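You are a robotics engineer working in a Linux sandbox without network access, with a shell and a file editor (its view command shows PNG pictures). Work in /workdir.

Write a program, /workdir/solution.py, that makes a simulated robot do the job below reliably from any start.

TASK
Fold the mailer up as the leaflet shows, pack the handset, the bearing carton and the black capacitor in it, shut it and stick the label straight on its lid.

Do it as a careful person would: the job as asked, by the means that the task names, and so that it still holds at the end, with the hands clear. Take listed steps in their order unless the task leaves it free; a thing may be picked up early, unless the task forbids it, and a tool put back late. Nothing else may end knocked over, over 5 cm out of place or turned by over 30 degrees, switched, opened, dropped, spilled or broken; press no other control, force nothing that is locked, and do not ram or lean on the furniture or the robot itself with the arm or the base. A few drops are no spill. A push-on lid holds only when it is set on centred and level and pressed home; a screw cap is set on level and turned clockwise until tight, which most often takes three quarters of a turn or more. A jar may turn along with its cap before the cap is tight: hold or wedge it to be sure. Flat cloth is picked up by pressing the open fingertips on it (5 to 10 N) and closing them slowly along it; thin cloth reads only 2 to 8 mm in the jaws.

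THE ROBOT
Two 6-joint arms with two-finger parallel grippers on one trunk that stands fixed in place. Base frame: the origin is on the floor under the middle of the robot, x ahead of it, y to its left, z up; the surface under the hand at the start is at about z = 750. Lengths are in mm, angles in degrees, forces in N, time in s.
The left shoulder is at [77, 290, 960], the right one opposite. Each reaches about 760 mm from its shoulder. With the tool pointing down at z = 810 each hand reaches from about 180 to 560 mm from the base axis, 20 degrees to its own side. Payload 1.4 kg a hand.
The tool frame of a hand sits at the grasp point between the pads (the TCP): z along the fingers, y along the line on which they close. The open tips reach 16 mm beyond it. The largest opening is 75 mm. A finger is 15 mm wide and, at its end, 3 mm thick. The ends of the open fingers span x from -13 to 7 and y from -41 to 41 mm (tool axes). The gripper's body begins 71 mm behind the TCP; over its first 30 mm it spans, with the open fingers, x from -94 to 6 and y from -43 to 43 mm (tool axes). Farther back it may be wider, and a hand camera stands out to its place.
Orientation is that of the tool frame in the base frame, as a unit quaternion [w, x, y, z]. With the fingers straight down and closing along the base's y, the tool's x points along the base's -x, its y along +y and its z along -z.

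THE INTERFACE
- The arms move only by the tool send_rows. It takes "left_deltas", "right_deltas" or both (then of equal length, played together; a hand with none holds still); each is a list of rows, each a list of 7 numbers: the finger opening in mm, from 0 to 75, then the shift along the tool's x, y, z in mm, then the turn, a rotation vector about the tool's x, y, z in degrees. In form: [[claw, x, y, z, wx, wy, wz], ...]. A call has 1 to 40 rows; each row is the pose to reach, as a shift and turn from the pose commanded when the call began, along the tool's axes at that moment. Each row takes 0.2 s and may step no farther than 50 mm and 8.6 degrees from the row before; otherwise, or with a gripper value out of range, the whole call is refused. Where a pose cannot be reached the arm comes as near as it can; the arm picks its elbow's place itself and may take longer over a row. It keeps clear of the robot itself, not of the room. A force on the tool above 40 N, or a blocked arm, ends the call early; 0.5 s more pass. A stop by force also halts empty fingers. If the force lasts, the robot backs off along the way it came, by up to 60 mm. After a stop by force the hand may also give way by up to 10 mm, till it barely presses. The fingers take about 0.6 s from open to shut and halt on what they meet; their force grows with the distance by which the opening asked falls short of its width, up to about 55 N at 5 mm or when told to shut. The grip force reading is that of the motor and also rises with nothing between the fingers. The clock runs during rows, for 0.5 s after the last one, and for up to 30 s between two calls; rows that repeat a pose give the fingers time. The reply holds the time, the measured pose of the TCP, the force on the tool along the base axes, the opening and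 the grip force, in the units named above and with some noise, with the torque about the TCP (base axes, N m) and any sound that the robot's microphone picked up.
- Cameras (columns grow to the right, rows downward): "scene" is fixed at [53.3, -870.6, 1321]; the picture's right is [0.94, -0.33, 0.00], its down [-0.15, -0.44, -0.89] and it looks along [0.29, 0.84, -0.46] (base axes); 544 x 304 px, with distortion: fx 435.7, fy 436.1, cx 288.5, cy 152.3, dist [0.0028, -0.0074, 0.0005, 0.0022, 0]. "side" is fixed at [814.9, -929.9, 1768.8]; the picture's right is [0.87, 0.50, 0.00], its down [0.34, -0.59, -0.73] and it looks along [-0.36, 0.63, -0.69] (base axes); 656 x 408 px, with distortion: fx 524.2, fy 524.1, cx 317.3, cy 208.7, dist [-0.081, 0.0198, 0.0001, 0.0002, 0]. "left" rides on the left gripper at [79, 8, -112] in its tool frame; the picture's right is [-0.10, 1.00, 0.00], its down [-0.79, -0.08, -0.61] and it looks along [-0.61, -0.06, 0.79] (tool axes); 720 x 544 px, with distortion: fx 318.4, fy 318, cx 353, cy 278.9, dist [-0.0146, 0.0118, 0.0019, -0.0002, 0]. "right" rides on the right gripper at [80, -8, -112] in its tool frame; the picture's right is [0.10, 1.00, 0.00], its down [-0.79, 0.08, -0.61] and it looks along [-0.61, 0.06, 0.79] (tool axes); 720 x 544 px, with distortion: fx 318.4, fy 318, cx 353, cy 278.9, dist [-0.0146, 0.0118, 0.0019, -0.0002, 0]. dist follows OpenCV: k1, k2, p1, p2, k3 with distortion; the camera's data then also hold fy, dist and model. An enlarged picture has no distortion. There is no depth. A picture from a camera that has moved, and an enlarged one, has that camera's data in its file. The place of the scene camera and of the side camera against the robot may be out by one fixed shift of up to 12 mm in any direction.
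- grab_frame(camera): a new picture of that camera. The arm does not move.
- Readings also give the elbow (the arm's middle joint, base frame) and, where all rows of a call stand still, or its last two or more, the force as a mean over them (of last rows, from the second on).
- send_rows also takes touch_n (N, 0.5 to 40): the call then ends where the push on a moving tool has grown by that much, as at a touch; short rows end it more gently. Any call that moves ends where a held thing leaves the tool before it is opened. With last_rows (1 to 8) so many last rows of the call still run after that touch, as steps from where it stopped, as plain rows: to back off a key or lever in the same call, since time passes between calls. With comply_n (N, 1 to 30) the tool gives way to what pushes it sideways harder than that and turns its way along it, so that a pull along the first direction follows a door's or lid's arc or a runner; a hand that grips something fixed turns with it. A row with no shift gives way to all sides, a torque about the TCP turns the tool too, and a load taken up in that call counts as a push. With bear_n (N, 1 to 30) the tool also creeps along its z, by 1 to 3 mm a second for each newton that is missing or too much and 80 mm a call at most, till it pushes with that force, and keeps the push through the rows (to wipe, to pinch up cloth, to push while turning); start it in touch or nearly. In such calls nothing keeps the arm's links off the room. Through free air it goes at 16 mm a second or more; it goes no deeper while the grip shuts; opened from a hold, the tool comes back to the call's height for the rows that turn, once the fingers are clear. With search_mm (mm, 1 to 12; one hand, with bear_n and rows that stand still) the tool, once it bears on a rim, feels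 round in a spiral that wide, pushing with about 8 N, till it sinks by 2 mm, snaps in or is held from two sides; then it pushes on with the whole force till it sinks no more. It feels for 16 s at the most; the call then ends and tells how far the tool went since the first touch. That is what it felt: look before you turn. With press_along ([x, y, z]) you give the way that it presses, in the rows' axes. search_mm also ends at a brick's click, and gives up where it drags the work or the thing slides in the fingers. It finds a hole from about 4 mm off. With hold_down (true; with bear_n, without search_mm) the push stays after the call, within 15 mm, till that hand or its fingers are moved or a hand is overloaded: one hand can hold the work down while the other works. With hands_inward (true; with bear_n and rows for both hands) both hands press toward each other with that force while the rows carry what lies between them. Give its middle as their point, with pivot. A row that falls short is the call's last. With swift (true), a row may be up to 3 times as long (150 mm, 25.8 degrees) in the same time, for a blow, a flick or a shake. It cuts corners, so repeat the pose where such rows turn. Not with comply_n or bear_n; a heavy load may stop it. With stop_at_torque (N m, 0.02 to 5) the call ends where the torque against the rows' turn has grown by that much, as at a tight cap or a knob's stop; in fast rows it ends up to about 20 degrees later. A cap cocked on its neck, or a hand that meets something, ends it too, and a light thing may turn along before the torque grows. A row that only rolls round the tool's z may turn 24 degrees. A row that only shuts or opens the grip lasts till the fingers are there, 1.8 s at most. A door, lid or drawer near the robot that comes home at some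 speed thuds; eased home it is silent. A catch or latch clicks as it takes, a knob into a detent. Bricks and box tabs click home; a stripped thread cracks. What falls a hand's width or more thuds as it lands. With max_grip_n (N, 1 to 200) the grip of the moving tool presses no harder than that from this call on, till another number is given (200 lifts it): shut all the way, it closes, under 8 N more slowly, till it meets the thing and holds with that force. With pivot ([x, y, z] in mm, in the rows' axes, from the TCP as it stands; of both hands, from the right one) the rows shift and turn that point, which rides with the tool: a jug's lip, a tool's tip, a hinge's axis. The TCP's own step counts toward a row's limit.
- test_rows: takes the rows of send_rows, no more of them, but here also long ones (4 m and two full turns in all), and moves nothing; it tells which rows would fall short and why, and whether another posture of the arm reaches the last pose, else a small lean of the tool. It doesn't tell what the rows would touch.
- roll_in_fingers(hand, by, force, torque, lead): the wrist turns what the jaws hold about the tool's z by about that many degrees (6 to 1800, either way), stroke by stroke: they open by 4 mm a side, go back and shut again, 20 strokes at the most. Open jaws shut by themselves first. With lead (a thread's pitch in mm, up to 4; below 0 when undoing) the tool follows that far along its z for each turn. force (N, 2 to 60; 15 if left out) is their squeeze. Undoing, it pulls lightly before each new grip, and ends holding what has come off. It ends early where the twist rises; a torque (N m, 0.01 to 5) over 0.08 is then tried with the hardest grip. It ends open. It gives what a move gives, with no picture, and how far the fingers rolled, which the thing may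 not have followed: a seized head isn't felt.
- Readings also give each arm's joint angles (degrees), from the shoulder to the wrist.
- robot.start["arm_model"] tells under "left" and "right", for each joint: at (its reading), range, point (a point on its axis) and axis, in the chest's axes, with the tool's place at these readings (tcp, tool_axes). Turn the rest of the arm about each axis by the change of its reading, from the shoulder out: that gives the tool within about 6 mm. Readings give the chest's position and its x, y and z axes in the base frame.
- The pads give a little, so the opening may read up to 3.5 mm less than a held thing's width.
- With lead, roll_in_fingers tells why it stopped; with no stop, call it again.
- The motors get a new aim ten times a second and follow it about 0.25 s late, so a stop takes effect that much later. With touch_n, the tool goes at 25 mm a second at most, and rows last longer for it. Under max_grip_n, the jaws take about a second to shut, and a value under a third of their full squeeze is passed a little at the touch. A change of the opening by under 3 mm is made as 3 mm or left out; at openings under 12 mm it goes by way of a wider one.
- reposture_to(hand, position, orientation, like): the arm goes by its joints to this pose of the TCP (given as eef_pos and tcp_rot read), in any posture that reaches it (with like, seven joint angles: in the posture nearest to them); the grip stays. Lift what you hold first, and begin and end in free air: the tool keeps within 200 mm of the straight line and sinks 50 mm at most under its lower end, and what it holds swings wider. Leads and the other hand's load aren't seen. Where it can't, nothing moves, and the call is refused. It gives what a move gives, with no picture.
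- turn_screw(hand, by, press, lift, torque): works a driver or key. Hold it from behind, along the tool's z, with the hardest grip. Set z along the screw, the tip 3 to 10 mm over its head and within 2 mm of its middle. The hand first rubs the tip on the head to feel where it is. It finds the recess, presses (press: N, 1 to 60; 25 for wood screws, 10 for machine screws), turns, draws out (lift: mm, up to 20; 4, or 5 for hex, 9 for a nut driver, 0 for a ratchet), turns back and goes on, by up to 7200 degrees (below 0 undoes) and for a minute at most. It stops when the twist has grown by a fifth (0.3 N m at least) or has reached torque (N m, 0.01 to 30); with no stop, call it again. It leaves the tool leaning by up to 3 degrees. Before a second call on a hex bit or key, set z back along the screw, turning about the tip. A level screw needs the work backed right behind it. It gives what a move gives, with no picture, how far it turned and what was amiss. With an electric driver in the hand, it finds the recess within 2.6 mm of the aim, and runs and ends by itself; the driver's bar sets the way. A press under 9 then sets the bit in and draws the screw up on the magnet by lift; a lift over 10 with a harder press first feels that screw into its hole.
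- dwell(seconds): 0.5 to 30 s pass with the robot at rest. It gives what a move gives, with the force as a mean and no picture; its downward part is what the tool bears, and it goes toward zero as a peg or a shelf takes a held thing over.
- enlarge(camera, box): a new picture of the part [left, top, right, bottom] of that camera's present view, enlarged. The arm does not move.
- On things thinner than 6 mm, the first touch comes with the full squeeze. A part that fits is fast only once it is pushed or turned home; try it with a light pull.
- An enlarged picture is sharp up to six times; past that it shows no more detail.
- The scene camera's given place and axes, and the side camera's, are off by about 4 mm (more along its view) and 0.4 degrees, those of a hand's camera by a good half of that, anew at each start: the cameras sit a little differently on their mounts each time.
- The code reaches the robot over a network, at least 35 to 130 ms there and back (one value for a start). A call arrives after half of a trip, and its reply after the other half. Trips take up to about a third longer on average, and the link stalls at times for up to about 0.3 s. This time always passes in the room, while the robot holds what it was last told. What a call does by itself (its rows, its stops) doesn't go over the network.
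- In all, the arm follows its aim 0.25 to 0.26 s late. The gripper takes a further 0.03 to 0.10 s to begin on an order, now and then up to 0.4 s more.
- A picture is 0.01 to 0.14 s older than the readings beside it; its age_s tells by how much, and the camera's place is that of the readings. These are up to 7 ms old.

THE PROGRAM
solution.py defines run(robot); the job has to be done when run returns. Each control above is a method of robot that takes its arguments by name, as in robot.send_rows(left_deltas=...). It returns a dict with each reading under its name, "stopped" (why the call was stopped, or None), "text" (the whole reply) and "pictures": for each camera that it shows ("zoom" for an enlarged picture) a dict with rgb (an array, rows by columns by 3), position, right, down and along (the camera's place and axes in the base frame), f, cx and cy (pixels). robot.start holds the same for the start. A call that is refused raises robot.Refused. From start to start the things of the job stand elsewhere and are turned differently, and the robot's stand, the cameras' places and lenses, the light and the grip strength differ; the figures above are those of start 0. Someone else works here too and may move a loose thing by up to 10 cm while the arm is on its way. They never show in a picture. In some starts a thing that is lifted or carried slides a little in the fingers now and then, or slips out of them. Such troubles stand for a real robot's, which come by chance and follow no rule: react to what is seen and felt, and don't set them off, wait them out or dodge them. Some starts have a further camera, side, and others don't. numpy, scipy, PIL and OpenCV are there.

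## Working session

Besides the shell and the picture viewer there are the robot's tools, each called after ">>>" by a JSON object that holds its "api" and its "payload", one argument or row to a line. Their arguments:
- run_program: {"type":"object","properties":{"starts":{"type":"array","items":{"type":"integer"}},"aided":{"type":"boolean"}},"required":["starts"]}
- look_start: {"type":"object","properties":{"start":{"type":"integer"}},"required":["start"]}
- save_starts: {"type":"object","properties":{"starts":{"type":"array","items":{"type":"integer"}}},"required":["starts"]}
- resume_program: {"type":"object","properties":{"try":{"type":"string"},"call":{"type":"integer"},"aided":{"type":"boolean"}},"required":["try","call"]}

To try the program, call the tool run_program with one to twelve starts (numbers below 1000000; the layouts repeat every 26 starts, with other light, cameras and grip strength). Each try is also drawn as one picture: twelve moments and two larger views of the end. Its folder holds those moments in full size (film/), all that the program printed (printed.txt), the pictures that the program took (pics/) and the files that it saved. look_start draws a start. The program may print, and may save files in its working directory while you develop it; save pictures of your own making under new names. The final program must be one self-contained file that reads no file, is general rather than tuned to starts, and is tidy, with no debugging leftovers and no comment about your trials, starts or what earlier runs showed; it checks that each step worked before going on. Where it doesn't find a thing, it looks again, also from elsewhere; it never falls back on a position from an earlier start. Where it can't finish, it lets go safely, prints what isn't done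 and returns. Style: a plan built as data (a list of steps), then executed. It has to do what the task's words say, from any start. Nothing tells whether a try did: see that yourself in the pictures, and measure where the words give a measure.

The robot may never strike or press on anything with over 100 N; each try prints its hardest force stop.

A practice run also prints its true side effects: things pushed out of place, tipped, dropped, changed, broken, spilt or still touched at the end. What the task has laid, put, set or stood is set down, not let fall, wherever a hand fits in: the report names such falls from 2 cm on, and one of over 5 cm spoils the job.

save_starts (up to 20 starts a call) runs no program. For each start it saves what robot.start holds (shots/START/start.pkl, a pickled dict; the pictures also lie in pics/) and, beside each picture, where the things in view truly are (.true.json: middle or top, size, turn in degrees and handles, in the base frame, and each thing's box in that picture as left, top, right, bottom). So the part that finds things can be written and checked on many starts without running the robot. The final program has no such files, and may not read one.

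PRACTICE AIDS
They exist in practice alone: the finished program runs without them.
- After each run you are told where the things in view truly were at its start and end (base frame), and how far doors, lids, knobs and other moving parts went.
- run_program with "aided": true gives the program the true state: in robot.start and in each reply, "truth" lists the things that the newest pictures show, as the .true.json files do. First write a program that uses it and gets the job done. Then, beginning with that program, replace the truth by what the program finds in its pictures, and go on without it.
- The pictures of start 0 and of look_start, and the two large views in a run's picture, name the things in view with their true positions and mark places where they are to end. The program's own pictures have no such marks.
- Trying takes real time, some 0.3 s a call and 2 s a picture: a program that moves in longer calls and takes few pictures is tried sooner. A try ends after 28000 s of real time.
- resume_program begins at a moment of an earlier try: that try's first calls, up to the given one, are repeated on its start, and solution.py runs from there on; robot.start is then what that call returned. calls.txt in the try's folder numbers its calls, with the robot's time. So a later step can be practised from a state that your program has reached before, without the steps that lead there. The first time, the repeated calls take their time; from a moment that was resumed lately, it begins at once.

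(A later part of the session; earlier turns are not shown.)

```bash
cd /workdir && cat sol/50_cell.py
```

```text
# ---------------------------------------------------------------------------- moving and looking

SHELF = block_cloud((120, 172), (-430, 430), (812, 858), 16)
MAST = np.array([30.0, 0.0])
SIGHT = unit((-0.35, 0, 0.94))      # the hand camera's clear line of sight, in the tool frame
FLAT_ON_BOARD = (8, 8, 0.3, 0.2, 0.2, 3)


class Cell:
    """The robot, and what it knows of the things before it."""

    def __init__(self, robot):
        self.robot = robot
        self.arms = {hand: Arm(hand) for hand in HANDS}
        self.mailer = None
        self.items = {}
        self.label = None
        self.label_grip = None          # how the right hand holds the label, while it does
        self.labelled = False
        self.edge = None
        self.end = 400.0                # the board reaches at least this far to the left
        self.unseen = block_cloud((200, 700), (-600, 500), (LABEL_Z, LABEL_Z), 25)
        self.fixed = {name: picture for name, picture in robot.start['pictures'].items() if name not in HANDS}
        self.corrections = {}
        self.clicks = 0
        self.note(robot.start)
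        for hand, arm in self.arms.items():
            arm.command, arm.goal = read_pose(robot.start, hand), arm.joints
            arm.mount = inv(arm.command) @ camera_pose(robot.start['pictures'][hand])

    def note(self, reply):
        self.clicks += str(reply.get('heard')).count('click')
        for hand, arm in self.arms.items():
            if hand + '_eef_pos' in reply:
                arm.joints = inverse(hand, read_pose(reply, hand))
                arm.width = reply[hand + '_gripper_width']
                arm.force = np.array(reply[hand + '_ft_force'])
        return reply

    # -- room

    def obstacles(self, hand, mailer=None, without=()):
        """Points on everything that this hand must keep clear of."""
        clouds = [(mailer or self.mailer).cloud(without), self.unseen]
        if 'other hand' not in without:
            clouds.append(self.arms[OTHER[hand]].cloud())
        for name, T in self.items.items():
            if name not in without:
                length, width, height = ITEMS[name][0]
                clouds.append(apply(T, block_cloud((-length / 2, length / 2), (-width / 2, width / 2), (0, height), 9)))
        if self.label is not None:
            clouds.append(apply(self.label, block_cloud(*FEEDER, 12)))
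            if 'label' not in without:
                clouds.append(apply(self.label, block_cloud((-50, 50), (-50, 50), (0, 0), 10)))
        return np.vstack(clouds)

    def room(self, hand, q, points, opening=None, touching=False):
        """How far a hand is from the points, the board, the walls and the robot's stand, up to 30 mm.

        A hand that is to touch something is granted the more, the nearer to its fingertips.
        """
        arm = self.arms[hand]
        frames, shape = arm.frames(q), arm.shape(opening)
        reach = (arm.opening if opening is None else opening) / 2

        def grant(local):
            away = np.linalg.norm(np.c_[local[:, 0] - TIP[0], abs(local[:, 1]) - reach, local[:, 2] - TIP[2]], axis=1)
            return (14 - 0.3 * away).clip(0, None) if touching else 0

        def distance(tool, cloud):
            local = apply(inv(tool), cloud)
            local = local[((local > shape.bounds[0]) & (local < shape.bounds[1])).all(1)]
            return (shape.distances(local) + grant(local)).min(initial=30)

        vertices = apply(frames[-1], shape.vertices)
        spheres = link_spheres(frames)
        high = points[points[:, 2] > spheres[:, 2].min() - 70]
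        rooms = [distance(frames[-1], points),
                 (vertices[:, 2] - BOARD_Z + grant(shape.vertices)).min(),
                 np.linalg.norm(high[:, None] - spheres, axis=2).min(initial=70) - 40,
                 self.end + WALL_GAP - max(vertices[:, 1].max(), spheres[:, 1].max() + 40)]
        if vertices[:, 0].min() < 215:
            rooms += [distance(frames[-1], SHELF), distance(forward(hand, q), SHELF),
                      np.linalg.norm(vertices[:, :2] - MAST, axis=1).min() - 70,
                      np.linalg.norm(spheres[:, :2] - MAST, axis=1).min() - 110]
        if self.edge is not None:
            rooms.append((self.edge + BOARD_DEPTH + 0.4 * (vertices[:, 2] - BOARD_Z) - vertices[:, 0]).min())
        return min(rooms)

    def cost(self, hand, T, points, opening, apart):
        """What speaks against a working pose: little room, little reach, and a wrist near the other one."""
        arm, other = self.arms[hand], self.arms[OTHER[hand]]
        q = arm.readings_for(T)
        margin = joint_margin(q)
        room = self.room(hand, q, points, opening, touching=True) if margin > 3 else 0
        if room <= 3:
            return np.inf
        between = np.linalg.norm(apply(T, WRIST) - apply(other.target(), WRIST)) if apart else np.inf
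        return max(0, 16 - room) ** 2 / 6 + max(0, 14 - margin) ** 2 / 10 + max(0, 220 - between) ** 2 / 400 + SIGN[hand] * T[1, 2]

    def refusal(self, hand, poses, forces):
        """The number of the first of these poses that the robot would not go to, or None."""
        arm = self.arms[hand]
        path = [arm.readings_for(T) + arm.lead_for(T, force) for T, force in zip(poses, forces)]
        path = [*np.linspace(arm.goal, path[0], 6)[1:-1], *path]
        rows = [arm.row_to(forward(hand, within_range(q)), arm.opening) for q in path]
        short = re.search(r'short: row ([\d, ]+)', self.robot.test_rows(**{hand + '_deltas': rows})['text'])
        numbers = [int(n) - 5 for n in short[1].split(',')] if short else []
        return min((n for n in numbers if n >= 0), default=None)

    def choose(self, hand, options, place, scenes, opening=0, change=None, penalties=0.0, forces=None, steady=2):
        """The tool poses, one for each scene of obstacles, that leave most room and reach.

        place(option, k) gives an option's pose in scene k, or None. The same option serves throughout,
        unless change gives the costs of going from one to another after the steady first ones. With the
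        forces that the fingertips will push with, the robot is asked whether it can do so beside the other arm.
        """
        stay = np.where(np.eye(len(options)), 0, np.inf)
        costs = np.array(np.broadcast_to(penalties, (len(scenes), len(options))), float)
        poses = {}
        for _ in range(25):
            total, choices = np.zeros(len(options)), []
            for k, (points, jaws) in enumerate(zip(scenes, np.broadcast_to(opening, len(scenes)))):
                ways = total[:, None] + (stay if change is None or k < steady else change)
                choices.append(ways.argmin(0))
                total = ways.min(0)
                for i in np.flatnonzero(np.isfinite(total + costs[k])):
                    if (k, i) not in poses:
                        T = poses[k, i] = place(options[i], k)
                        costs[k, i] += np.inf if T is None else self.cost(hand, T, points, jaws, forces is not None)
                total += costs[k]
            if not np.isfinite(total.min()):
                break
            picks = [total.argmin()]
            for choice in choices[:0:-1]:
                picks.insert(0, choice[picks[0]])
            chosen = [poses[pick] for pick in enumerate(picks)]
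            refused = None if forces is None else self.refusal(hand, chosen, np.broadcast_to(forces, (len(scenes), 3)))
            if refused is None:
                return chosen
            for (k, i), T in poses.items():
                if k == refused and T is not None and np.linalg.norm(apply(T, WRIST) - apply(chosen[k], WRIST)) < 30:
                    costs[k, i] = np.inf
        raise Trouble(f'the {hand} hand has no room for its work')

    def route(self, hand, goal, points, wanted=12):
        """A path of joint readings from where the arm was sent last to a goal, round the obstacles."""
        arm = self.arms[hand]
        start = arm.goal
        room = lambda q: self.room(hand, q, points)
        ends = [(apply(arm.tool(q), TIP), min(wanted, room(q) - 1)) for q in (start, goal)]

        def free(a, b):
            count = int(max(abs(b - a) * (1, 1, 0.8, 0.6, 0.4, 0.25)) / 1.2) + 1
            for k in sorted(range(1, count + 1), key=lambda k: -(k & -k)):
                q = a + (b - a) * k / count
                tip = apply(arm.tool(q), TIP)
                if room(q) < min([wanted] + [least + 0.1 * np.linalg.norm(tip - end) for end, least in ends]):
                    return False
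            return True

        if free(start, goal):
            return [goal]
        random = np.random.default_rng(0)
        trees = [[[start]], [[goal]]]
        for attempt in range(500):
            grown, facing = trees[attempt % 2], trees[1 - attempt % 2]
            branch = grown[random.integers(len(grown)) if attempt > 20 else 0]
            T = arm.tool(branch[-1])
            outward = unit(UP - T[:3, 2] + (0, 0.4 * SIGN[hand], 0))
            shift = outward * random.uniform(20, 110) + random.normal(0, 15 + attempt / 8, 3)
            q = arm.readings_for(pose(shift) @ T @ pose(rotation=turn(random.normal(0, 4 + attempt / 20, 3))))
            if joint_margin(q) > 3 and free(branch[-1], q):
                grown.append(branch + [q])
                for far in sorted(facing, key=lambda path: len(path) * 20 + abs(path[-1] - q).sum())[:3]:
                    if free(q, far[-1]):
                        path = grown[-1] + far[::-1]
                        return (path[::-1] if attempt % 2 else path)[1:]
        raise Trouble(f'the {hand} hand finds no way to {np.round(arm.tool(goal)[:3, 3])}')

    # -- motion

    def commands_for(self, hand, path, speed):
        """The poses to command along a path of (joint readings, lead), and the time at each."""
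        arm = self.arms[hand]
        poses = [arm.command]
        for point in path:
            length, angle = gap(forward(hand, arm.goal), forward(hand, point[0]))
            for q, lead in np.linspace((arm.goal, arm.lead), point, int(max(length / 12, angle / 3)) + 2)[1:]:
                arm.heading = np.where(abs(q - arm.goal) > 0.05, np.sign(q - arm.goal), arm.heading)
                arm.goal, arm.lead = q, lead
                poses.append(forward(hand, within_range(q + lead + 0.7 * FRICTION * arm.heading)))
        gaps = np.array([gap(a, b) for a, b in zip(poses, poses[1:])])
        return poses, np.r_[0, np.cumsum(np.maximum(gaps[:, 0] / speed, gaps[:, 1] / min(speed / 2, 40)) + 1e-6)]

    def drive(self, paths, speed=60, wait=0, opening=None, **options):
        """Send hands together along paths of joint readings, at a speed in mm/s; the jaws go evenly to an opening."""
        commands = {hand: self.commands_for(hand, path, speed) for hand, path in paths.items()}
        strides = np.ones(int(np.ceil(max(clock[-1] for _, clock in commands.values()) / 0.2)) + (speed > 80))
        strides[[0, -1]] = 0.5 if speed > 80 else 1
        progress = np.r_[np.cumsum(strides) / strides.sum(), np.ones(round(wait / 0.2))]
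        rows, jaws, count = {}, {}, len(progress)
        for hand, (poses, clock) in commands.items():
            places = np.interp(progress * clock[-1], clock, np.arange(len(poses)))
            rows[hand] = [blend(poses[k], poses[k + 1], p - k) for p in places for k in [min(int(p), len(poses) - 2)]]
            arm = self.arms[hand]
            jaws[hand] = np.interp(progress, (0, 1), (arm.opening, arm.opening if opening is None else opening))
            arm.opening = jaws[hand][-1]
        first = 0
        while first < count:
            last = min([count, first + 40] + [k for hand, poses in rows.items() for k in range(first, count)
                                              if gap(self.arms[hand].command, poses[k])[1] > 165])
            deltas = {hand + '_deltas': list(map(self.arms[hand].row_to, poses[first:last], jaws[hand][first:last]))
                      for hand, poses in rows.items()}
            verdict = self.robot.test_rows(**deltas)['text']
            if 'every row' not in verdict:
                for hand in rows:
                    arm = self.arms[hand]
                    arm.goal = inverse(hand, arm.command) - arm.lead
                raise Trouble('a move is out of reach: ' + verdict[:300])
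            reply = self.note(self.robot.send_rows(**deltas, **options))
            for hand, poses in rows.items():
                self.arms[hand].command = poses[last - 1]
                self.arms[hand].adrift |= f'{hand} hand out of reach' in reply['text']
            first = last
            if reply['stopped']:
                for hand, arm in self.arms.items():
                    arm.command, arm.goal, arm.lead = read_pose(reply, hand), arm.joints, np.zeros(6)
                raise (Slip if 'held thing' in reply['stopped'] else Trouble)(reply['stopped'])
        return reply

    def path_through(self, hand, poses, forces=None):
        """Straight lines through true poses; the command leads by what makes the fingertips push with the forces."""
        arm = self.arms[hand]
        path, last, lead = [], arm.target(), arm.lead
        for k, T in enumerate(poses):
            before = lead
            if forces is not None:
                lead = arm.lead_for(T, np.broadcast_to(forces, (len(poses), 3))[k])
            length, angle = gap(last, T)
            shares = np.linspace(0, 1, int(max(length / 15, angle / 5)) + 2)[1:]
            path += [(arm.readings_for(blend(last, T, share)), before + share * (lead - before)) for share in shares]
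            last = T
        return path

    def glide(self, hand, poses, forces=None, speed=60, wait=0, **options):
        return self.drive({hand: self.path_through(hand, poses, forces)}, speed, wait, **options)

    def wait(self, seconds):
        self.note(self.robot.dwell(seconds=seconds))

    def miss(self, hand):
        """From where the fingertips are to where they were sent."""
        arm = self.arms[hand]
        return apply(arm.target(), TIP) - arm.tip()

    def settle(self, hand, within=1.0, tries=2):
        """Command beyond the goal by what the soft joints fall short."""
        arm = self.arms[hand]
        for _ in range(tries):
            miss = np.linalg.norm(self.miss(hand))
            if miss < within:
                break
            if miss > 16:
                raise Trouble(f'the {hand} hand is held up by something')
            self.drive({hand: [(arm.goal, arm.lead + arm.goal - arm.joints)]})

    def push_force(self, hand, direction):
        """The force along a direction that it takes to make up what the fingertips fall short."""
        torques = joint_torques(hand, self.arms[hand].goal, direction)
        return self.miss(hand) @ direction / (1000 * (torques ** 2 / STIFFNESS).sum())

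    def grip(self, hand, opening, force=200, wait=0.6):
        arm = self.arms[hand]
        arm.opening = opening
        self.drive({hand: [(arm.goal, arm.lead)]}, wait=wait, max_grip_n=force)
        return arm.width

    def travel(self, hand, T, opening=None, speed=200, without=()):
        """Go through free air to a pose; the fingers take their opening on the way."""
        arm = self.arms[hand]
        final = arm.opening if opening is None else opening
        arm.opening = max(arm.opening, final)
        try:
            path = self.route(hand, arm.readings_for(T), self.obstacles(hand, without=without))
        finally:
            arm.opening = final
        self.drive({hand: [(q, np.zeros(6)) for q in path]}, speed)
        if arm.adrift:
            arm.command, arm.adrift = forward(hand, arm.joints + FRICTION * arm.heading), False
            self.drive({hand: [(arm.goal, arm.lead)]})

    def touches(self, hand):
        tip = apply(self.arms[hand].target(), TIP)
        return np.linalg.norm(self.mailer.cloud() - tip, axis=1).min() < 14

    def pinches(self, hand):
        return self.arms[hand].opening == 0 and self.arms[hand].width > 0.6

    def approach(self, hand, T, opening=None, **options):
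        """Go up to the mailer and, unless the other hand holds it, make sure that it is still there."""
        self.travel(hand, T, opening, **options)
        if not self.touches(OTHER[hand]):
            believed = self.mailer
            self.look([hand], floor_doubt=(10, 10, 0.3, 0.2, 0.2, 4))
            if np.greater(gap(believed.floor, self.mailer.floor), (9, 5)).any():
                raise Trouble('the mailer has moved')
            self.mailer = believed

    # -- sight

    def view(self, camera, focus=None):
        """A new picture with the arms left out of it; a fixed camera is enlarged on some points, or on the mailer."""
        if camera in HANDS:
            picture = self.note(self.robot.grab_frame(camera=camera))['pictures'][camera]
            view = View(picture, self.arms[camera].camera())
        else:
            whole = View(self.fixed[camera])
            pixels = whole.project(self.mailer.cloud() if focus is None else focus)
            half = whole.size * min(0.5, ((np.ptp(pixels, axis=0) / 2 + 22) / whole.size).max())
            middle = ((pixels.min(0) + pixels.max(0)) / 2).clip(half, whole.size - half)
            box = [float(v) for v in (*(middle - half), *(middle + half))]
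            picture = self.note(self.robot.enlarge(camera=camera, box=box))['pictures']['zoom']
            view = View(picture, self.corrections.get(camera, np.eye(4)) @ camera_pose(picture), (1.0, 0.08))
        for hand, arm in self.arms.items():
            frames = arm.frames(arm.joints)
            view.hide([apply(frames[-1], part) for part in arm.shape(arm.width).parts])
            if hand != camera:
                joints = [F[:3, 3] for F in frames[:5]] + [link_spheres(frames)[0]]
                ball = corners((-36, 36), (-36, 36), (-36, 36))
                view.hide([np.vstack([ball + a, ball + b]) for a, b in zip(joints[1:], joints[2:])])
        return view

    def vantage(self, hand, target, distance=260, heading=None, lean=20, mailer=None, beside=NOTHING):
        """The nearest pose from which a hand's camera looks at a target, leaning about so."""
        arm = self.arms[hand]
        points = np.vstack([self.obstacles(hand, mailer), beside])
        wish = aim(-40 * SIGN[hand] if heading is None else heading, lean, 0)[:, 2]
        options = []
        for h, l, s in product(range(-180, 180, 30), (0, 15, 30, 45, 60), range(-180, 180, 30)):
            R = aim(h, l, s)
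            off = np.degrees(np.arccos(min(1, R @ SIGHT @ wish)))
            if off < 35 and (l or not h):
                for far in (distance, distance + 50):
                    q = arm.readings_for(at(target - far * R @ SIGHT, R, arm.mount[:3, 3]))
                    options.append((2 * off + 0.4 * (far - distance) + 0.5 * abs(q - arm.goal).max(), q))
        for _, q in sorted(options, key=lambda option: option[0]):
            if joint_margin(q) > 4 and self.room(hand, q, points) > 22:
                return arm.tool(q)
        raise Trouble(f'the {hand} hand cannot look at {np.round(target)}')

    def look(self, cameras, angle_doubt=None, floor_doubt=FLAT_ON_BOARD):
        """Measure the mailer anew; angle_doubt names the creases that may have moved."""
        views = [self.view(camera) for camera in (*cameras, *self.corrections)]
        believed = self.mailer.level() if floor_doubt[2] <= 1 else self.mailer
        mailer, share = track_mailer(views, believed, floor_doubt, angle_doubt or {})
        if share < 0.4:
            raise Trouble('the mailer is not where it should be')
        self.mailer = mailer
```

```bash
cd /workdir && cat sol/30_mailer.py sol/70_skills.py
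```

```text
# ---------------------------------------------------------------------------- the mailer's build

BOARD_Z = 762.0
CARD = 1.6
SIDES = {'left': 1, 'right': -1}


def mirrored(points):
    return [(x, -y) for x, y in points[::-1]]


def build_panels():
    """The flat blank, x toward the lid: name -> (parent, point on the crease, fold axis, outline)."""
    notch = [(-118 + 10.5 * np.sin(a), -10.5 * np.cos(a)) for a in np.linspace(0, np.pi, 7)]
    corner = [(263 + 22 * np.sin(a), 51 + 22 * np.cos(a)) for a in np.linspace(0, np.pi / 2, 5)]
    ear = [(58, 83.3), (58.2, 131), (62.1, 135), (101, 135), (114.8, 110.6), (116.4, 83.3)]
    wing = [(121, 77.5), (121.7, 86.4), (125.6, 96), (131.3, 104.1), (139, 111.8), (152.5, 121.8),
            (166.7, 130.8), (204.8, 130.8), (223.3, 77.5)]
    panels = {
        'floor': (None, (0, 0), (0, 0), [(-56, -86), (-56, 86), (56, 86), (56, -86)]),
        'front': ('floor', (-56, 0), (0, 1), [(-56, 83.3), (-56, -83.3), (-118, -83.3)] + notch + [(-118, 83.3)]),
        'back': ('floor', (56, 0), (0, -1), [(56, -83.3), (56, 83.3), (118, 83.3), (118, -83.3)]),
        'lid': ('back', (118, 0), (0, -1), [(118, -77.5), (118, 77.5), (228.3, 77.5), (228.3, -77.5)]),
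        'tuck': ('lid', (228.3, 0), (0, -1), [(228.3, -73), (228.3, 73)] + corner + mirrored(corner)),
    }
    for side, s in SIDES.items():
        for name, parent, crease, outline in (
                ('front ear', 'front', 83.3, [(-x, y) for x, y in ear[::-1]]),
                ('back ear', 'back', 83.3, ear),
                ('outer', 'floor', 86, [(-57, 86), (-57, 147.6), (57, 147.6), (57, 86)]),
                ('top', side + ' outer', 147.8, [(-53.7, 147.8), (-53.7, 152.6), (53.7, 152.6), (53.7, 147.8)]),
                ('inner', side + ' top', 152.6, [(-53.7, 152.6), (-51, 212.6), (51, 212.6), (53.7, 152.6)]),
                ('wing', 'lid', 77.5, wing)):
            panels[f'{side} {name}'] = (parent, (0, s * crease), (s, 0), outline if s > 0 else mirrored(outline))
    return {name: (parent, np.array([*point, 0.0]), np.array([*axis, 0.0]), np.array(outline, float))
            for name, (parent, point, axis, outline) in panels.items()}


PANELS = build_panels()
OUTLINES = {name: np.c_[panel[3], np.zeros(len(panel[3]))] for name, panel in PANELS.items()}
CREASES = [name for name in PANELS if name != 'floor']


def lineage(name):
    """The creases between the floor and a panel."""
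    return [] if name == 'floor' else lineage(PANELS[name][0]) + [name]


@lru_cache(maxsize=None)
def panel_edges(name):
    """Points along a panel's outline and the outward direction at each."""
    outline = PANELS[name][3]
    points, outward = [], []
    for a, b in zip(outline, np.roll(outline, -1, 0)):
        count = int(np.linalg.norm(b - a) / 5)
        if count:
            normal = unit((a[1] - b[1], b[0] - a[0]))
            if inside(outline, ((a + b) / 2 + 0.3 * normal)[None])[0]:
                normal = -normal
            points += [(*(a + (b - a) * (k + 0.5) / count), 0) for k in range(count)]
            outward += [(*normal, 0)] * count
    return np.array(points), np.array(outward)


@lru_cache(maxsize=None)
def panel_cloud(name):
    outline = PANELS[name][3]
    low, high = outline.min(0), outline.max(0)
    grid = corners(np.arange(low[0] + 6, high[0], 11), np.arange(low[1] + 6, high[1], 11), (0,)).reshape(-1, 3)
    return np.vstack([OUTLINES[name], panel_edges(name)[0], grid[inside(outline, grid)]])


class Mailer:
    """Where the mailer's floor is and how far each crease is folded."""

    def __init__(self, floor, angles=None):
        self.floor = floor
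        self.angles = {name: 0.0 for name in CREASES} | (angles or {})
        self.poses = {'floor': floor}
        for name in CREASES:
            parent, point, axis, _ = PANELS[name]
            self.poses[name] = self.poses[parent] @ about(point, turn(axis * self.angles[name]))

    def folded(self, angles):
        return Mailer(self.floor, self.angles | angles)

    def moved(self, motion):
        return Mailer(motion @ self.floor, self.angles)

    def level(self):
        return Mailer(lying(*self.floor[:2, 3], self.yaw()), self.angles)

    def point(self, panel, x, y, z=0.0):
        """A point given in the coordinates of the flat blank; z is on the inner face."""
        return apply(self.poses[panel], (x, y, z))

    def hinge(self, name):
        _, point, axis, _ = PANELS[name]
        return apply(self.poses[name], point), self.poses[name][:3, :3] @ axis

    def yaw(self):
        return yaw_of(self.floor)

    def cloud(self, without=()):
        clouds = [apply(T, panel_cloud(name)) for name, T in self.poses.items() if name not in without]
        return np.vstack([NOTHING] + clouds)

    def hits(self, eye, points):
        """How far along each sight line, as a share of the way to its point, each panel is met."""
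        shares = np.full((len(PANELS), len(points)), np.inf)
        for k, (name, T) in enumerate(self.poses.items()):
            start, ends = apply(inv(T), eye), apply(inv(T), points)
            share = start[2] / (start[2] - ends[:, 2] + 1e-9)
            met = inside(PANELS[name][3], start + share[:, None] * (ends - start)) & (share > 0)
            shares[k, met] = share[met]
        return shares


def lying(x, y, yaw):
    return pose((x, y, BOARD_Z + CARD / 2), rz(yaw))
# ---------------------------------------------------------------------------- what a hand can do

FINGER_ENDS = corners((-7.6, 5), (-3, 3), (16,))
PINCH_FORCE = 25
PIN_FORCE = 16
SET_SHARE = 0.59      # so much of a fold stays in the card
SWEEP_LEANS = (15, 30, 45, 57)
CREASE_STIFFNESS = {'front': 5.6, 'back': 5.6, 'lid': 6.0, 'tuck': 2.8, 'wing': 3.0, 'ear': 0.7}    # N mm per degree


def possible(plan, *args):
    """Whether a way to do something can be planned."""
    with suppress(Trouble):
        return bool(plan(*args))


def nearer_first(point):
    return sorted(HANDS, key=lambda hand: -SIGN[hand] * (point[1] + 20))


def leaning(cell, leans, step=30):
    """All ways to hold the tool at these leans, square to the mailer."""
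    return [aim(cell.mailer.yaw() + heading, lean, spin) for lean in leans for heading in (range(0, 360, step) if lean else (0,))
            for spin in range(0, 360, step)]


def swivel_costs(rotations, most=35):
    rotations = np.array(rotations)
    apart = np.degrees(np.arccos(((np.einsum('aij,bij->ab', rotations, rotations) - 1) / 2).clip(-1, 1)))
    return np.where(apart <= most, 0.2 * apart, np.inf)


def standing(point, rotation, normal=UP):
    """The pose in which the shut fingertips just touch a surface at a point."""
    T = at(point, rotation)
    return pose(-normal * ((apply(T, FINGER_ENDS) - point) @ normal).min()) @ T


def backed(T, distance):
    return T @ pose((0, 0, -distance))


def raised(T, height):
    return pose(height * UP) @ T


def swept_by(cell, hand, poses, opening=0):
    """Points on a hand in all of these poses."""
    arm = cell.arms[hand]
    return thinned(np.vstack([arm.cloud(arm.readings_for(T), opening) for T in poses]))


def watch(cell, hand, height=30):
    """Stand back to the hand's own side, its camera on the mailer."""
    target = cell.mailer.point('floor', 10, 30 * SIGN[hand], height)
    cell.travel(hand, cell.vantage(hand, target, 310, heading=cell.mailer.yaw() - 60 * SIGN[hand], lean=36 + height / 5))


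def come_down(cell, hand, T, force, height=25, most=6):
    """Set the shut fingertips down at a pose and press with a force."""
    cell.approach(hand, raised(T, height), 0)
    cell.glide(hand, [raised(T, 4)])
    cell.settle(hand, 2, 1)
    cell.glide(hand, [T, T], [ZERO, -force * UP], 40, wait=0.2)
    if cell.miss(hand)[2] > most:
        raise Trouble(f'the {hand} hand finds nothing to press on')


def lift_off(cell, hand, height=25):
    T = cell.arms[hand].target()
    cell.glide(hand, [T, raised(T, height)], ZERO, 70)


def pin_pose(cell, hand, points, states=(), leans=(0, 15, 30, 42), toward=UP, without=(), beside=NOTHING):
    """How to press on one of these points, clear of the states to come; the hand would lie toward a direction."""
    later = thinned(np.vstack([beside] + [cell.obstacles(hand, state, without) for state in (cell.mailer, *states)]))
    options = list(product(points, leaning(cell, leans, 15)))
    place = lambda option, k: raised(standing(*option), 25 * k)
    penalties = np.array([10 * (1 + R[:, 2] @ unit(toward)) for _, R in options])
    penalties += np.repeat(range(len(points)), len(options) // len(points))
    return cell.choose(hand, options, place, [later, cell.obstacles(hand, without=without)], penalties=penalties)[0]


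def pinch_poses(cell, hand, panel, spot, states, headings, bends=None, flips=(1, -1), opening=0, without=(), through=()):
    """How to hold a panel by its faces at a spot in each state; the jaws may turn it to any of the bends.

    With an opening, two poses come first: before and around the panel as it is now.
    through names further panels that lie between the fingers.
    """
    options = list(product(headings, flips, bends or [cell.mailer.angles[panel]]))
    grips = [pose((*spot, 0), rz(heading) @ [[0, 0, 1], [flip, 0, 0], [0, flip, 0]]) for heading, flip, _ in options]
    first = 2 * (opening > 0)
    states = [states[0]] * first + list(states)
    scenes = [cell.obstacles(hand, state, without + (panel, *through) * (k >= first)) for k, state in enumerate(states)]
    place = lambda i, k: backed(states[k].folded({panel: options[i][2]}).poses[panel] @ grips[i], 45 * (k < first - 1))
    change = [[0.2 * abs(a[2] - b[2]) if a[:2] == b[:2] and abs(a[2] - b[2]) < 21 else np.inf for a in options] for b in options]
    return cell.choose(hand, range(len(options)), place, scenes, [opening] * first + [5] * (len(states) - first),
                       np.array(change), np.array([abs(bend - cell.mailer.angles[panel]) / 20 for _, _, bend in options]))


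def squeeze(cell, hand, force=PINCH_FORCE):
    cell.grip(hand, 0, force, 1.2)
    if not cell.pinches(hand):
        raise Trouble(f'the {hand} fingers miss the card')


def pinch(cell, hand, grip, opening=30):
    cell.approach(hand, backed(grip, 45), opening)
    cell.glide(hand, [grip])
    cell.settle(hand, 2, 1)
    squeeze(cell, hand)


def holding(cell, hand, panel, measured=False):
    """Gives, for a state of the mailer, the pose of the hand that holds this panel."""
    arm = cell.arms[hand]
    grip = inv(cell.mailer.poses[panel]) @ (arm.tool() if measured else arm.target())
    return lambda state: state.poses[panel] @ grip


def let_go(cell, hand, opening=30, distance=45):
    cell.grip(hand, opening)
    cell.glide(hand, [backed(cell.arms[hand].target(), distance)], ZERO, 90)


def push_through(cell, hand, poses, forces, speed=60, most=10):
    """Follow poses against the expected forces; what the fingertips fall short of one adds to the push."""
    extra = 0.0
    for k, (T, force) in enumerate(zip(poses, forces)):
        way, last = unit(force), k == len(poses) - 1
        for _ in range(2 + last):
            cell.glide(hand, [T], force + extra * way, speed)
            extra = np.clip(extra + 0.9 * cell.push_force(hand, way), -np.linalg.norm(force), most)
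            if abs(cell.miss(hand) @ way) < (2 if last else 6):
                break


def insist(cell, hand, T, force, speed, **options):
    """Go on to a pose though what is between the fingers gives way."""
    for _ in range(5):
        with suppress(Slip):
            return cell.glide(hand, [T], force, speed, **options)
    raise Trouble(f'the {hand} hand does not get on')


def sprung_back(angle):
    """Where a crease comes to rest after it was held at an angle."""
    return max(0.0, min(SET_SHARE * angle, angle - 24))


def overfold(angle):
    return angle / SET_SHARE


@lru_cache(maxsize=None)
def finger_cloud():
    """Points along the edges of the shut fingers."""
    edges = [(x, s * thick, 16 - height) for height, width, thick in FINGER for x in (5, 5 - width) for s in (1, -1)]
    return np.vstack([spaced(a, b, 4) for a, b in zip(edges, edges[4:])])


def behind(mailer, panel, spot, rotation):
    """The shut fingers, their tips under a spot, just touching a panel's outer face; the tips' gap; the lever of the touch."""
    frame, (_, point, axis, outline) = mailer.poses[panel], PANELS[panel]
    T = at(mailer.point(panel, *spot), rotation)
    fingers = apply(inv(frame) @ T, finger_cloud())
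    fingers = fingers[inside(outline, fingers)]
    depth = fingers[:, 2].max()
    touch = fingers[fingers[:, 2] > depth - 1].mean(0) * (1, 1, 0)
    return pose(-(depth + CARD / 2) * frame[:3, 2]) @ T, depth, np.linalg.norm(np.cross(touch - point, axis))


def sweep_poses(cell, hand, panel, spot, states, forces, leans=SWEEP_LEANS, ending=None, beside=NOTHING):
    """How to come in behind a panel and push it through the states, at one spot or at one for each.

    Two poses of approach come first.
    """
    rotations = leaning(cell, leans)
    spots = np.broadcast_to(spot, (len(states), 2))[[0, 0, *range(len(states))]]
    states = [states[0], states[0], *states]
    scenes = [np.vstack([cell.obstacles(hand, state, (panel,) * (k > 1)), beside]) for k, state in enumerate(states)]
    touches = [[behind(state, panel, spot, R) for R in rotations] for state, spot in zip(states[2:], spots[2:])]
    touches = touches[:1] * 2 + touches
    depths, levers = np.array([[touch[1:] for touch in row] for row in touches]).transpose(2, 0, 1)

    def place(i, k):
        T = touches[k][i][0]
        return T if k > 1 else backed(pose(-8 * states[k].poses[panel][:3, 2]) @ T, 40 * (k == 0))

    wanted = np.array([[0.85 * lever_of(panel, spot)] for spot in spots])
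    penalties = np.where(depths < 32, depths / 2 + (wanted - levers).clip(0, None) ** 2 / 8, np.inf)
    if ending is not None:
        penalties[-1] += swivel_costs([ending, *rotations])[0, 1:]
    return cell.choose(hand, range(len(rotations)), place, scenes, change=swivel_costs(rotations), penalties=penalties,
                       forces=[ZERO, ZERO, *forces], steady=3)


def stages(mailer, crease, end, step=20):
    """The states on the way to a crease's angle."""
    return [mailer.folded({crease: angle}) for angle in spaced(mailer.angles[crease], end, step)]


def crease_moment(crease, angle, rest):
    """The moment in N mm that holds a crease at an angle, if it would rest at another."""
    return CREASE_STIFFNESS[crease.split()[-1]] * (angle - max(rest, sprung_back(angle)))


def lever_of(panel, spot):
    _, point, axis, _ = PANELS[panel]
    return np.linalg.norm(np.cross((*spot, 0) - point, axis))


def push_forces(states, panel, spot):
    """The forces with which a fingertip pushes a panel; it lifts as little as its friction allows."""
    forces = []
    for state in states:
        normal = state.poses[panel][:3, 2]
        way = unit(normal * (1, 1, 0.4 if normal[2] > 0 else 1))
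        moment = crease_moment(panel, state.angles[panel], states[0].angles[panel])
        forces.append(way / (way @ normal) * moment / lever_of(panel, spot))
    return np.array(forces)


def sweep(cell, hand, panel, spot, end, rest, yielding, leans):
    """Push a panel over to an angle, hold it there and let it spring back to about its rest."""
    start = cell.mailer.angles
    states = [state.folded({crease: np.interp(state.angles[panel], (60, 130), (start[crease], angle))
                            for crease, angle in yielding.items()}) for state in stages(cell.mailer, panel, end)]
    forces = push_forces(states, panel, spot)
    poses = sweep_poses(cell, hand, panel, spot, states, forces, leans)
    cell.travel(hand, poses[0], 0)
    cell.glide(hand, poses[1:3])
    push_through(cell, hand, poses[3:], forces[1:])
    cell.mailer = states[-1]
    snap(cell, 'pushed', ())
    cell.wait(4)
    back = [T for T, state in zip(poses[1:], [cell.mailer.folded({panel: states[0].angles[panel] - 12}), *states])
            if state.angles[panel] > rest - 38][::-1]
    cell.glide(hand, back[1:] + [backed(back[-1], 40)], ZERO, 90)
    cell.mailer = cell.mailer.folded({panel: rest})


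def fold_over(cell, hand, panel, spot, wanted, least, doubts, yielding=None, leans=SWEEP_LEANS, height=30):
    """Fold a panel over, harder each time, till it is seen to stay beyond the least angle; the other hand holds the mailer.

    doubts names other creases that may move, and yielding the angles to which they give way under the push.
    """
    for more in (0, 6, 12, None):
        if cell.mailer.angles[panel] > least:
            return
        if more is not None:
            sweep(cell, hand, panel, spot, overfold(wanted) + more, wanted, yielding or {}, leans)
            watch(cell, hand, height)
            cell.look(HANDS, doubts | {panel: 14}, (5, 5, 0.6, 0.6, 0.6, 2.5))
            report(cell, 'swept')
    raise Trouble(f'the {panel} does not stay folded')
```

```bash
cd /workdir && sed -n 1,270p sol/80_fold.py
```

```text
# ---------------------------------------------------------------------------- lifting the blank off the board

OVERHANG = 35
SEESAW_TILT = 17
FIRST_BEND = 64
UPRIGHT = 74        # from this angle on, the side walls will draw a wall or an ear upright
PIN_LEAVES = 125
WING_SPOT = (186, 120)


def overhang(cell, floor):
    """How far the front wall's right corner stands out over the board's edge."""
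    return cell.edge - apply(floor, (-118, -83, 0))[0]


def tipping_yaws(cell):
    """Between these yaws the left hand reaches the wing and the right one keeps clear of the robot's stand."""
    return np.interp(cell.edge, (250, 350), (-19.5, -16)), np.interp(cell.edge, (200, 250), (-7.5, -3))


def ready_to_tip(cell, floor):
    least, most = tipping_yaws(cell)
    return abs(overhang(cell, floor) - OVERHANG) < 8 and least < yaw_of(floor) < most


@lru_cache(maxsize=None)
def blank_rim():
    """Points on the flat blank's outline that a fingertip can stand beside, and the outward directions."""
    points, outward = (np.vstack(part) for part in zip(*map(panel_edges, PANELS)))
    covered = lambda spots: np.any([inside(panel[3], spots) for panel in PANELS.values()], axis=0)
    along = np.cross(UP, outward)
    rim = ~covered(points + 4 * outward)
    free = rim.copy()
    for sideways in (-14, 0, 14):
        free &= covered(points - 3 * outward + sideways * along)
        for out in (5, 18, 30):
            free &= ~covered(points + out * outward + sideways * along)
    return points[rim], points[free], outward[free]


def slide_room(cell, floor, pivot, angle):
    """How near the blank comes to anything else while it turns about a pivot."""
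    things = [apply(T, block_cloud((-l / 2, l / 2), (-w / 2, w / 2), (0, 0), 15))
              for name, T in cell.items.items() for l, w, _ in [ITEMS[name][0]]]
    things = np.vstack(things + [apply(cell.label, block_cloud(*FEEDER[:2], (0, 0), 15))])[:, :2]
    rooms = []
    for part in np.linspace(0, angle, int(abs(angle) / 6) + 2)[1:]:
        moved = about(pivot, rz(part)) @ floor
        rim = apply(moved, blank_rim()[0][::2])[:, :2]
        rooms += [np.linalg.norm(rim[:, None] - things, axis=2).min(), cell.edge + BOARD_DEPTH + 25 - rim[:, 0].max(),
                  rim[:, 0].min() - cell.edge + 90]
    return min(rooms)


def turns_that_ready(cell, floor):
    """Turns about a point of the blank that leave it ready to be tipped: (cost, pivot, angle)."""
    spots = [(0, 198), (0, 160), (0, 110), (0, 50), (0, -50), (0, -110), (0, -160), (0, -198), (-90, 105), (-90, 0),
             (87, 105), (87, 0), (87, -105), (185, 105), (185, 0), (185, -105)]
    turns = []
    for pivot in apply(floor, np.c_[spots, np.full(len(spots), CARD / 2)]):
        angles = np.arange(*np.add(tipping_yaws(cell), (2, -2)), 0.25) - yaw_of(floor)
        misses = np.array([abs(overhang(cell, about(pivot, rz(a)) @ floor) - OVERHANG) for a in angles])
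        if misses.min() < 2 and pivot[0] > cell.edge + 25:
            angle = angles[misses.argmin()]
            room = slide_room(cell, floor, pivot, angle)
            end = about(pivot, rz(angle)) @ floor
            cost = max(0, 25 - room) ** 2 / 10 + 0.5 * abs(yaw_of(end) + 11) + 0.05 * abs(end[1, 3]) + 0.1 * abs(angle)
            turns.append((cost, pivot, angle))
    return sorted(turns, key=lambda turn_: turn_[0])


def turns_toward_ready(cell):
    """The turns to try next, best first; where one will not do, the first of two."""
    floor = cell.mailer.floor
    turns = turns_that_ready(cell, floor)
    if turns and turns[0][0] < 25:
        return turns
    for spot, yaw in product(product((-30, 30, 87, 150), (-60, 0, 60)), (-35, -20, 0, 12)):
        pivot, angle = apply(floor, (*spot, CARD / 2)), yaw - yaw_of(floor)
        second = turns_that_ready(cell, about(pivot, rz(angle)) @ floor) if abs(angle) > 4 else []
        if second:
            cost = max(0, 25 - slide_room(cell, floor, pivot, angle)) ** 2 / 10 + 0.1 * abs(angle)
            turns.append((8 + cost + second[0][0], pivot, angle))
    return sorted(turns, key=lambda turn_: turn_[0])


def plan_turn(cell, pivot, angle):
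    """Which hand pushes the blank's edge to turn it, its poses, and the ways that it pushes."""
    _, points, outward = blank_rim()
    points, outward = apply(cell.mailer.floor, points), outward @ cell.mailer.floor[:3, :3].T
    ways = np.sign(angle) * np.cross(UP, points - pivot)
    levers = np.linalg.norm(ways, axis=1)
    square = -(ways * outward).sum(1) / levers
    motions = [about(pivot, rz(a)) for a in np.linspace(0, angle, int(abs(angle) / 12) + 2)]
    for i in np.argsort(-square ** 4 * np.minimum(levers, 300))[:40:3]:
        spots = [apply(motion, (*points[i, :2], BOARD_Z)) for motion in motions]
        pushes = [-motion[:3, :3] @ outward[i] for motion in motions]
        if square[i] < 0.8 or min(spot[0] for spot in spots) < cell.edge + 20:
            continue
        hand = 'left' if np.mean(spots, axis=0)[1] > pivot[1] else 'right'

        def place(rotation, k):
            j = max(0, k - 2)
            T = standing(spots[j], rotation)
            T = pose(-pushes[j] * (((apply(T, FINGER_ENDS) - spots[j]) @ pushes[j]).max() + 9 * (k < 2))) @ T
            return raised(T, 25 * (k == 0)) if abs(rotation[:, 2] @ pushes[j]) < 0.4 else None

        rotations = leaning(cell, (0, 15, 30))
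        scenes = [cell.obstacles(hand, without=('other hand',))] * (len(spots) + 2)
        try:
            poses = cell.choose(hand, rotations, place, scenes, change=swivel_costs(rotations),
                                penalties=np.array([10 * (1 + R[2, 2]) for R in rotations]))
        except Trouble:
            continue
        return hand, poses[1:], pushes, pin_pose(cell, OTHER[hand], [pivot], without=('other hand',))
    raise Trouble('no edge of the blank can be pushed')


def look_at_flat_blank(cell, hand, doubt=(15, 15, 0.3, 0.2, 0.2, 5)):
    cell.travel(hand, cell.vantage(hand, cell.mailer.point('floor', 0, 40 * SIGN[hand]), 300))
    cell.look([hand], floor_doubt=doubt)


def slide_to_edge(cell):
    """Turn the blank about a fingertip until its right front corner stands out over the board's edge."""
    for _ in range(6):
        if ready_to_tip(cell, cell.mailer.floor):
            return
        for _, pivot, angle in turns_toward_ready(cell)[:12]:
            try:
                hand, poses, pushes, pin = plan_turn(cell, pivot, angle)
                break
            except Trouble:
                continue
        else:
            break
        come_down(cell, OTHER[hand], pin, 7)
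        come_down(cell, hand, poses[0], 4)
        force = 3.0
        cell.glide(hand, poses[1:], force * np.array(pushes) - 4 * UP, 50)
        for _ in range(2):
            force = float(np.clip(force + 0.8 * cell.push_force(hand, pushes[-1]), 1, 10))
            cell.glide(hand, poses[-1:], force * pushes[-1] - 4 * UP, 50)
        lift_off(cell, hand)
        lift_off(cell, OTHER[hand])
        cell.mailer = cell.mailer.moved(about(pivot, rz(angle)))
        park(cell, OTHER[hand])
        look_at_flat_blank(cell, hand)
    raise Trouble('the blank cannot be slid to the edge of the board')


def tipped(cell, tilt):
    return cell.mailer.moved(about((cell.edge, 0, BOARD_Z), ry(-tilt)))


def tip_blank(cell):
    """Press the overhanging corner down, so that the lid rises off the board."""
    spot = (-108, -72, CARD / 2)
    flat, high = cell.mailer, tipped(cell, SEESAW_TILT)
    T = pin_pose(cell, 'right', [flat.point('front', *spot)], [high], leans=(0, 12, 24, 34), without=('other hand',))
    cell.travel('left', cell.vantage('left', high.point('lid', 130, 60), 280, heading=-70, lean=40, mailer=tipped(cell, 30)))
    come_down(cell, 'right', T, 1)
    lowered = pose(high.point('front', *spot) - flat.point('front', *spot)) @ T
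    push_through(cell, 'right', [lowered], [-4 * UP], speed=20)
    cell.mailer = high
    cell.look(['left'], floor_doubt=(8, 8, 10, 2, 7, 3))


def laid_flat(cell):
    """The tipped blank with its floor back on the board."""
    normal = cell.mailer.floor[:3, 2]
    back = about((cell.edge, cell.mailer.floor[1, 3], BOARD_Z), turn(np.degrees(np.cross(normal, UP))))
    return cell.mailer.moved(back).level()


def hinged(flat, angle):
    """The blank swung up about its front crease."""
    return Mailer(flat.floor @ about(PANELS['front'][1], ry(-angle)), flat.angles | {'front': angle})


def take_wing(cell):
    """Take the raised blank by its left wing."""
    flat = laid_flat(cell)
    states = [cell.mailer, hinged(flat, 30), hinged(flat, FIRST_BEND)]
    grip = pinch_poses(cell, 'left', 'left wing', WING_SPOT, states, range(-100, -39, 4), [27], [-1], 75, ('other hand',))[1]
    pinch(cell, 'left', grip, 75)
    cell.mailer = cell.mailer.folded({'left wing': 27})
    lift_off(cell, 'right')


def bend_front_wall(cell):
    """Hold the front wall down and swing the rest up, so that the wall will stand off the board."""
    flat, follow = laid_flat(cell), holding(cell, 'left', 'left wing')
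    states = [hinged(flat, angle) for angle in spaced(16, FIRST_BEND, 12)]
    poses = [follow(state) for state in states]
    cell.glide('left', poses[:1])
    cell.mailer = states[0]
    spots = [flat.point('front', -68, y, CARD / 2) for y in (45, 25)]
    come_down(cell, 'right', pin_pose(cell, 'right', spots, states, beside=swept_by(cell, 'left', poses)), PIN_FORCE + 2)
    cell.glide('left', poses[1:], [2.5 * state.floor[:3, 2] for state in states[1:]], wait=3)
    cell.glide('left', poses[:0:-1], ZERO, 90)
    lift_off(cell, 'right')
    cell.mailer = states[1]


def carry(cell, hand, panel, wish, suits, lift=35):
    """Carry the mailer by a held panel to the free place that is nearest to a wish (x, y, yaw) and suits."""
    arm, start, follow = cell.arms[hand], cell.mailer, holding(cell, hand, panel)
    here = (*start.floor[:2, 3], start.yaw())
    moved = lambda place: start.moved(lying(*place) @ inv(lying(*here)))
    things = cKDTree(cell.obstacles(hand, without=('other hand', *PANELS)))
    cloud = apply(inv(lying(*here)), thinned(np.vstack([start.cloud(), Mailer(lying(*here), start.angles).cloud()]), 10))
    room = lambda floor: things.query(apply(floor, cloud), distance_upper_bound=30)[0].min()
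    least = min(12, room(lying(*here)) - 2)
    places = [here] + [place for place in product(wish[0] + np.arange(-45, 46, 15), wish[1] + np.arange(-120, 121, 15),
                                                  wish[2] + np.arange(-12, 13, 6)) if place[0] > cell.edge + 75]
    costs = [abs(np.subtract(place, wish)) @ (1, 0.4, 1) + 3 * max(0, 30 - room(lying(*place))) + 20 * (place != here)
             for place in places]
    for _, place in sorted(zip(costs, places))[:60]:
        floors = [raised(blend(lying(*here), lying(*place), t), lift) for t in np.linspace(0, 1, 6)] + [lying(*place)]
        poses = [follow(start.moved(floor @ inv(lying(*here)))) for floor in floors] if place != here else []
        if all(joint_margin(arm.readings_for(T)) > 4 and room(floor) > least for T, floor in zip(poses, floors)) and suits(place):
            if poses:
                cell.glide(hand, poses, ZERO, 80)
            cell.mailer = moved(place)
            return
    raise Trouble('there is no good place for the mailer')


def back_swing(cell, mailer, start, end, opening=0):
    """The states in which the back wall is folded over, and the poses of the hand that holds the wing."""
    states = stages(mailer.folded({'back': start}), 'back', PIN_LEAVES, 16)
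    states += stages(states[-1], 'back', end, 10)[1:]
    return states, pinch_poses(cell, 'left', 'left wing', WING_SPOT, states, range(-135, -104, 10), range(-30, 41, 10),
                               [-1], opening, ('other hand',))


def work_place(cell):
    """Where both hands have room to work on the blank: x, y and yaw."""
    return 425, max(np.clip(cell.end - 380, -50, 0), cell.label[1, 3] + 310), 0


def box_place(cell):
    """Where the box is finished: far enough from the label's feeder for the right hand to get under its flap."""
    return 425, max(work_place(cell)[1], cell.label[1, 3] + 390), 0


def carry_blank(cell):
    suits = lambda place: possible(back_swing, cell, Mailer(lying(*place), cell.mailer.angles), FIRST_BEND, overfold(92))
    watch(cell, 'right')
    carry(cell, 'left', 'left wing', work_place(cell), suits)
    watch(cell, 'right')
    cell.look(['right'], {'front': 5, 'back': 3, 'lid': 3}, (8, 8, 8, 3, 3, 3))


def floor_points(cell, *spots):
    return [cell.mailer.point('floor', x, y, CARD / 2) for x, y in spots]


def pin_under_lid(cell):
    states = stages(cell.mailer.folded({'back': 70}), 'back', PIN_LEAVES, 10)
    points = floor_points(cell, (5, -50), (0, -68), (-10, -60), (-20, -60))
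    return pin_pose(cell, 'right', points, states, (35, 43, 51), (-0.5, -1, 1))


def swing_wing(cell):
    follow, states = holding(cell, 'left', 'left wing'), stages(cell.mailer, 'back', FIRST_BEND, 12)[1:]
    cell.glide('left', [follow(state) for state in states], [3.4 * state.poses['lid'][:3, 2] for state in states])
    cell.mailer = states[-1]
```

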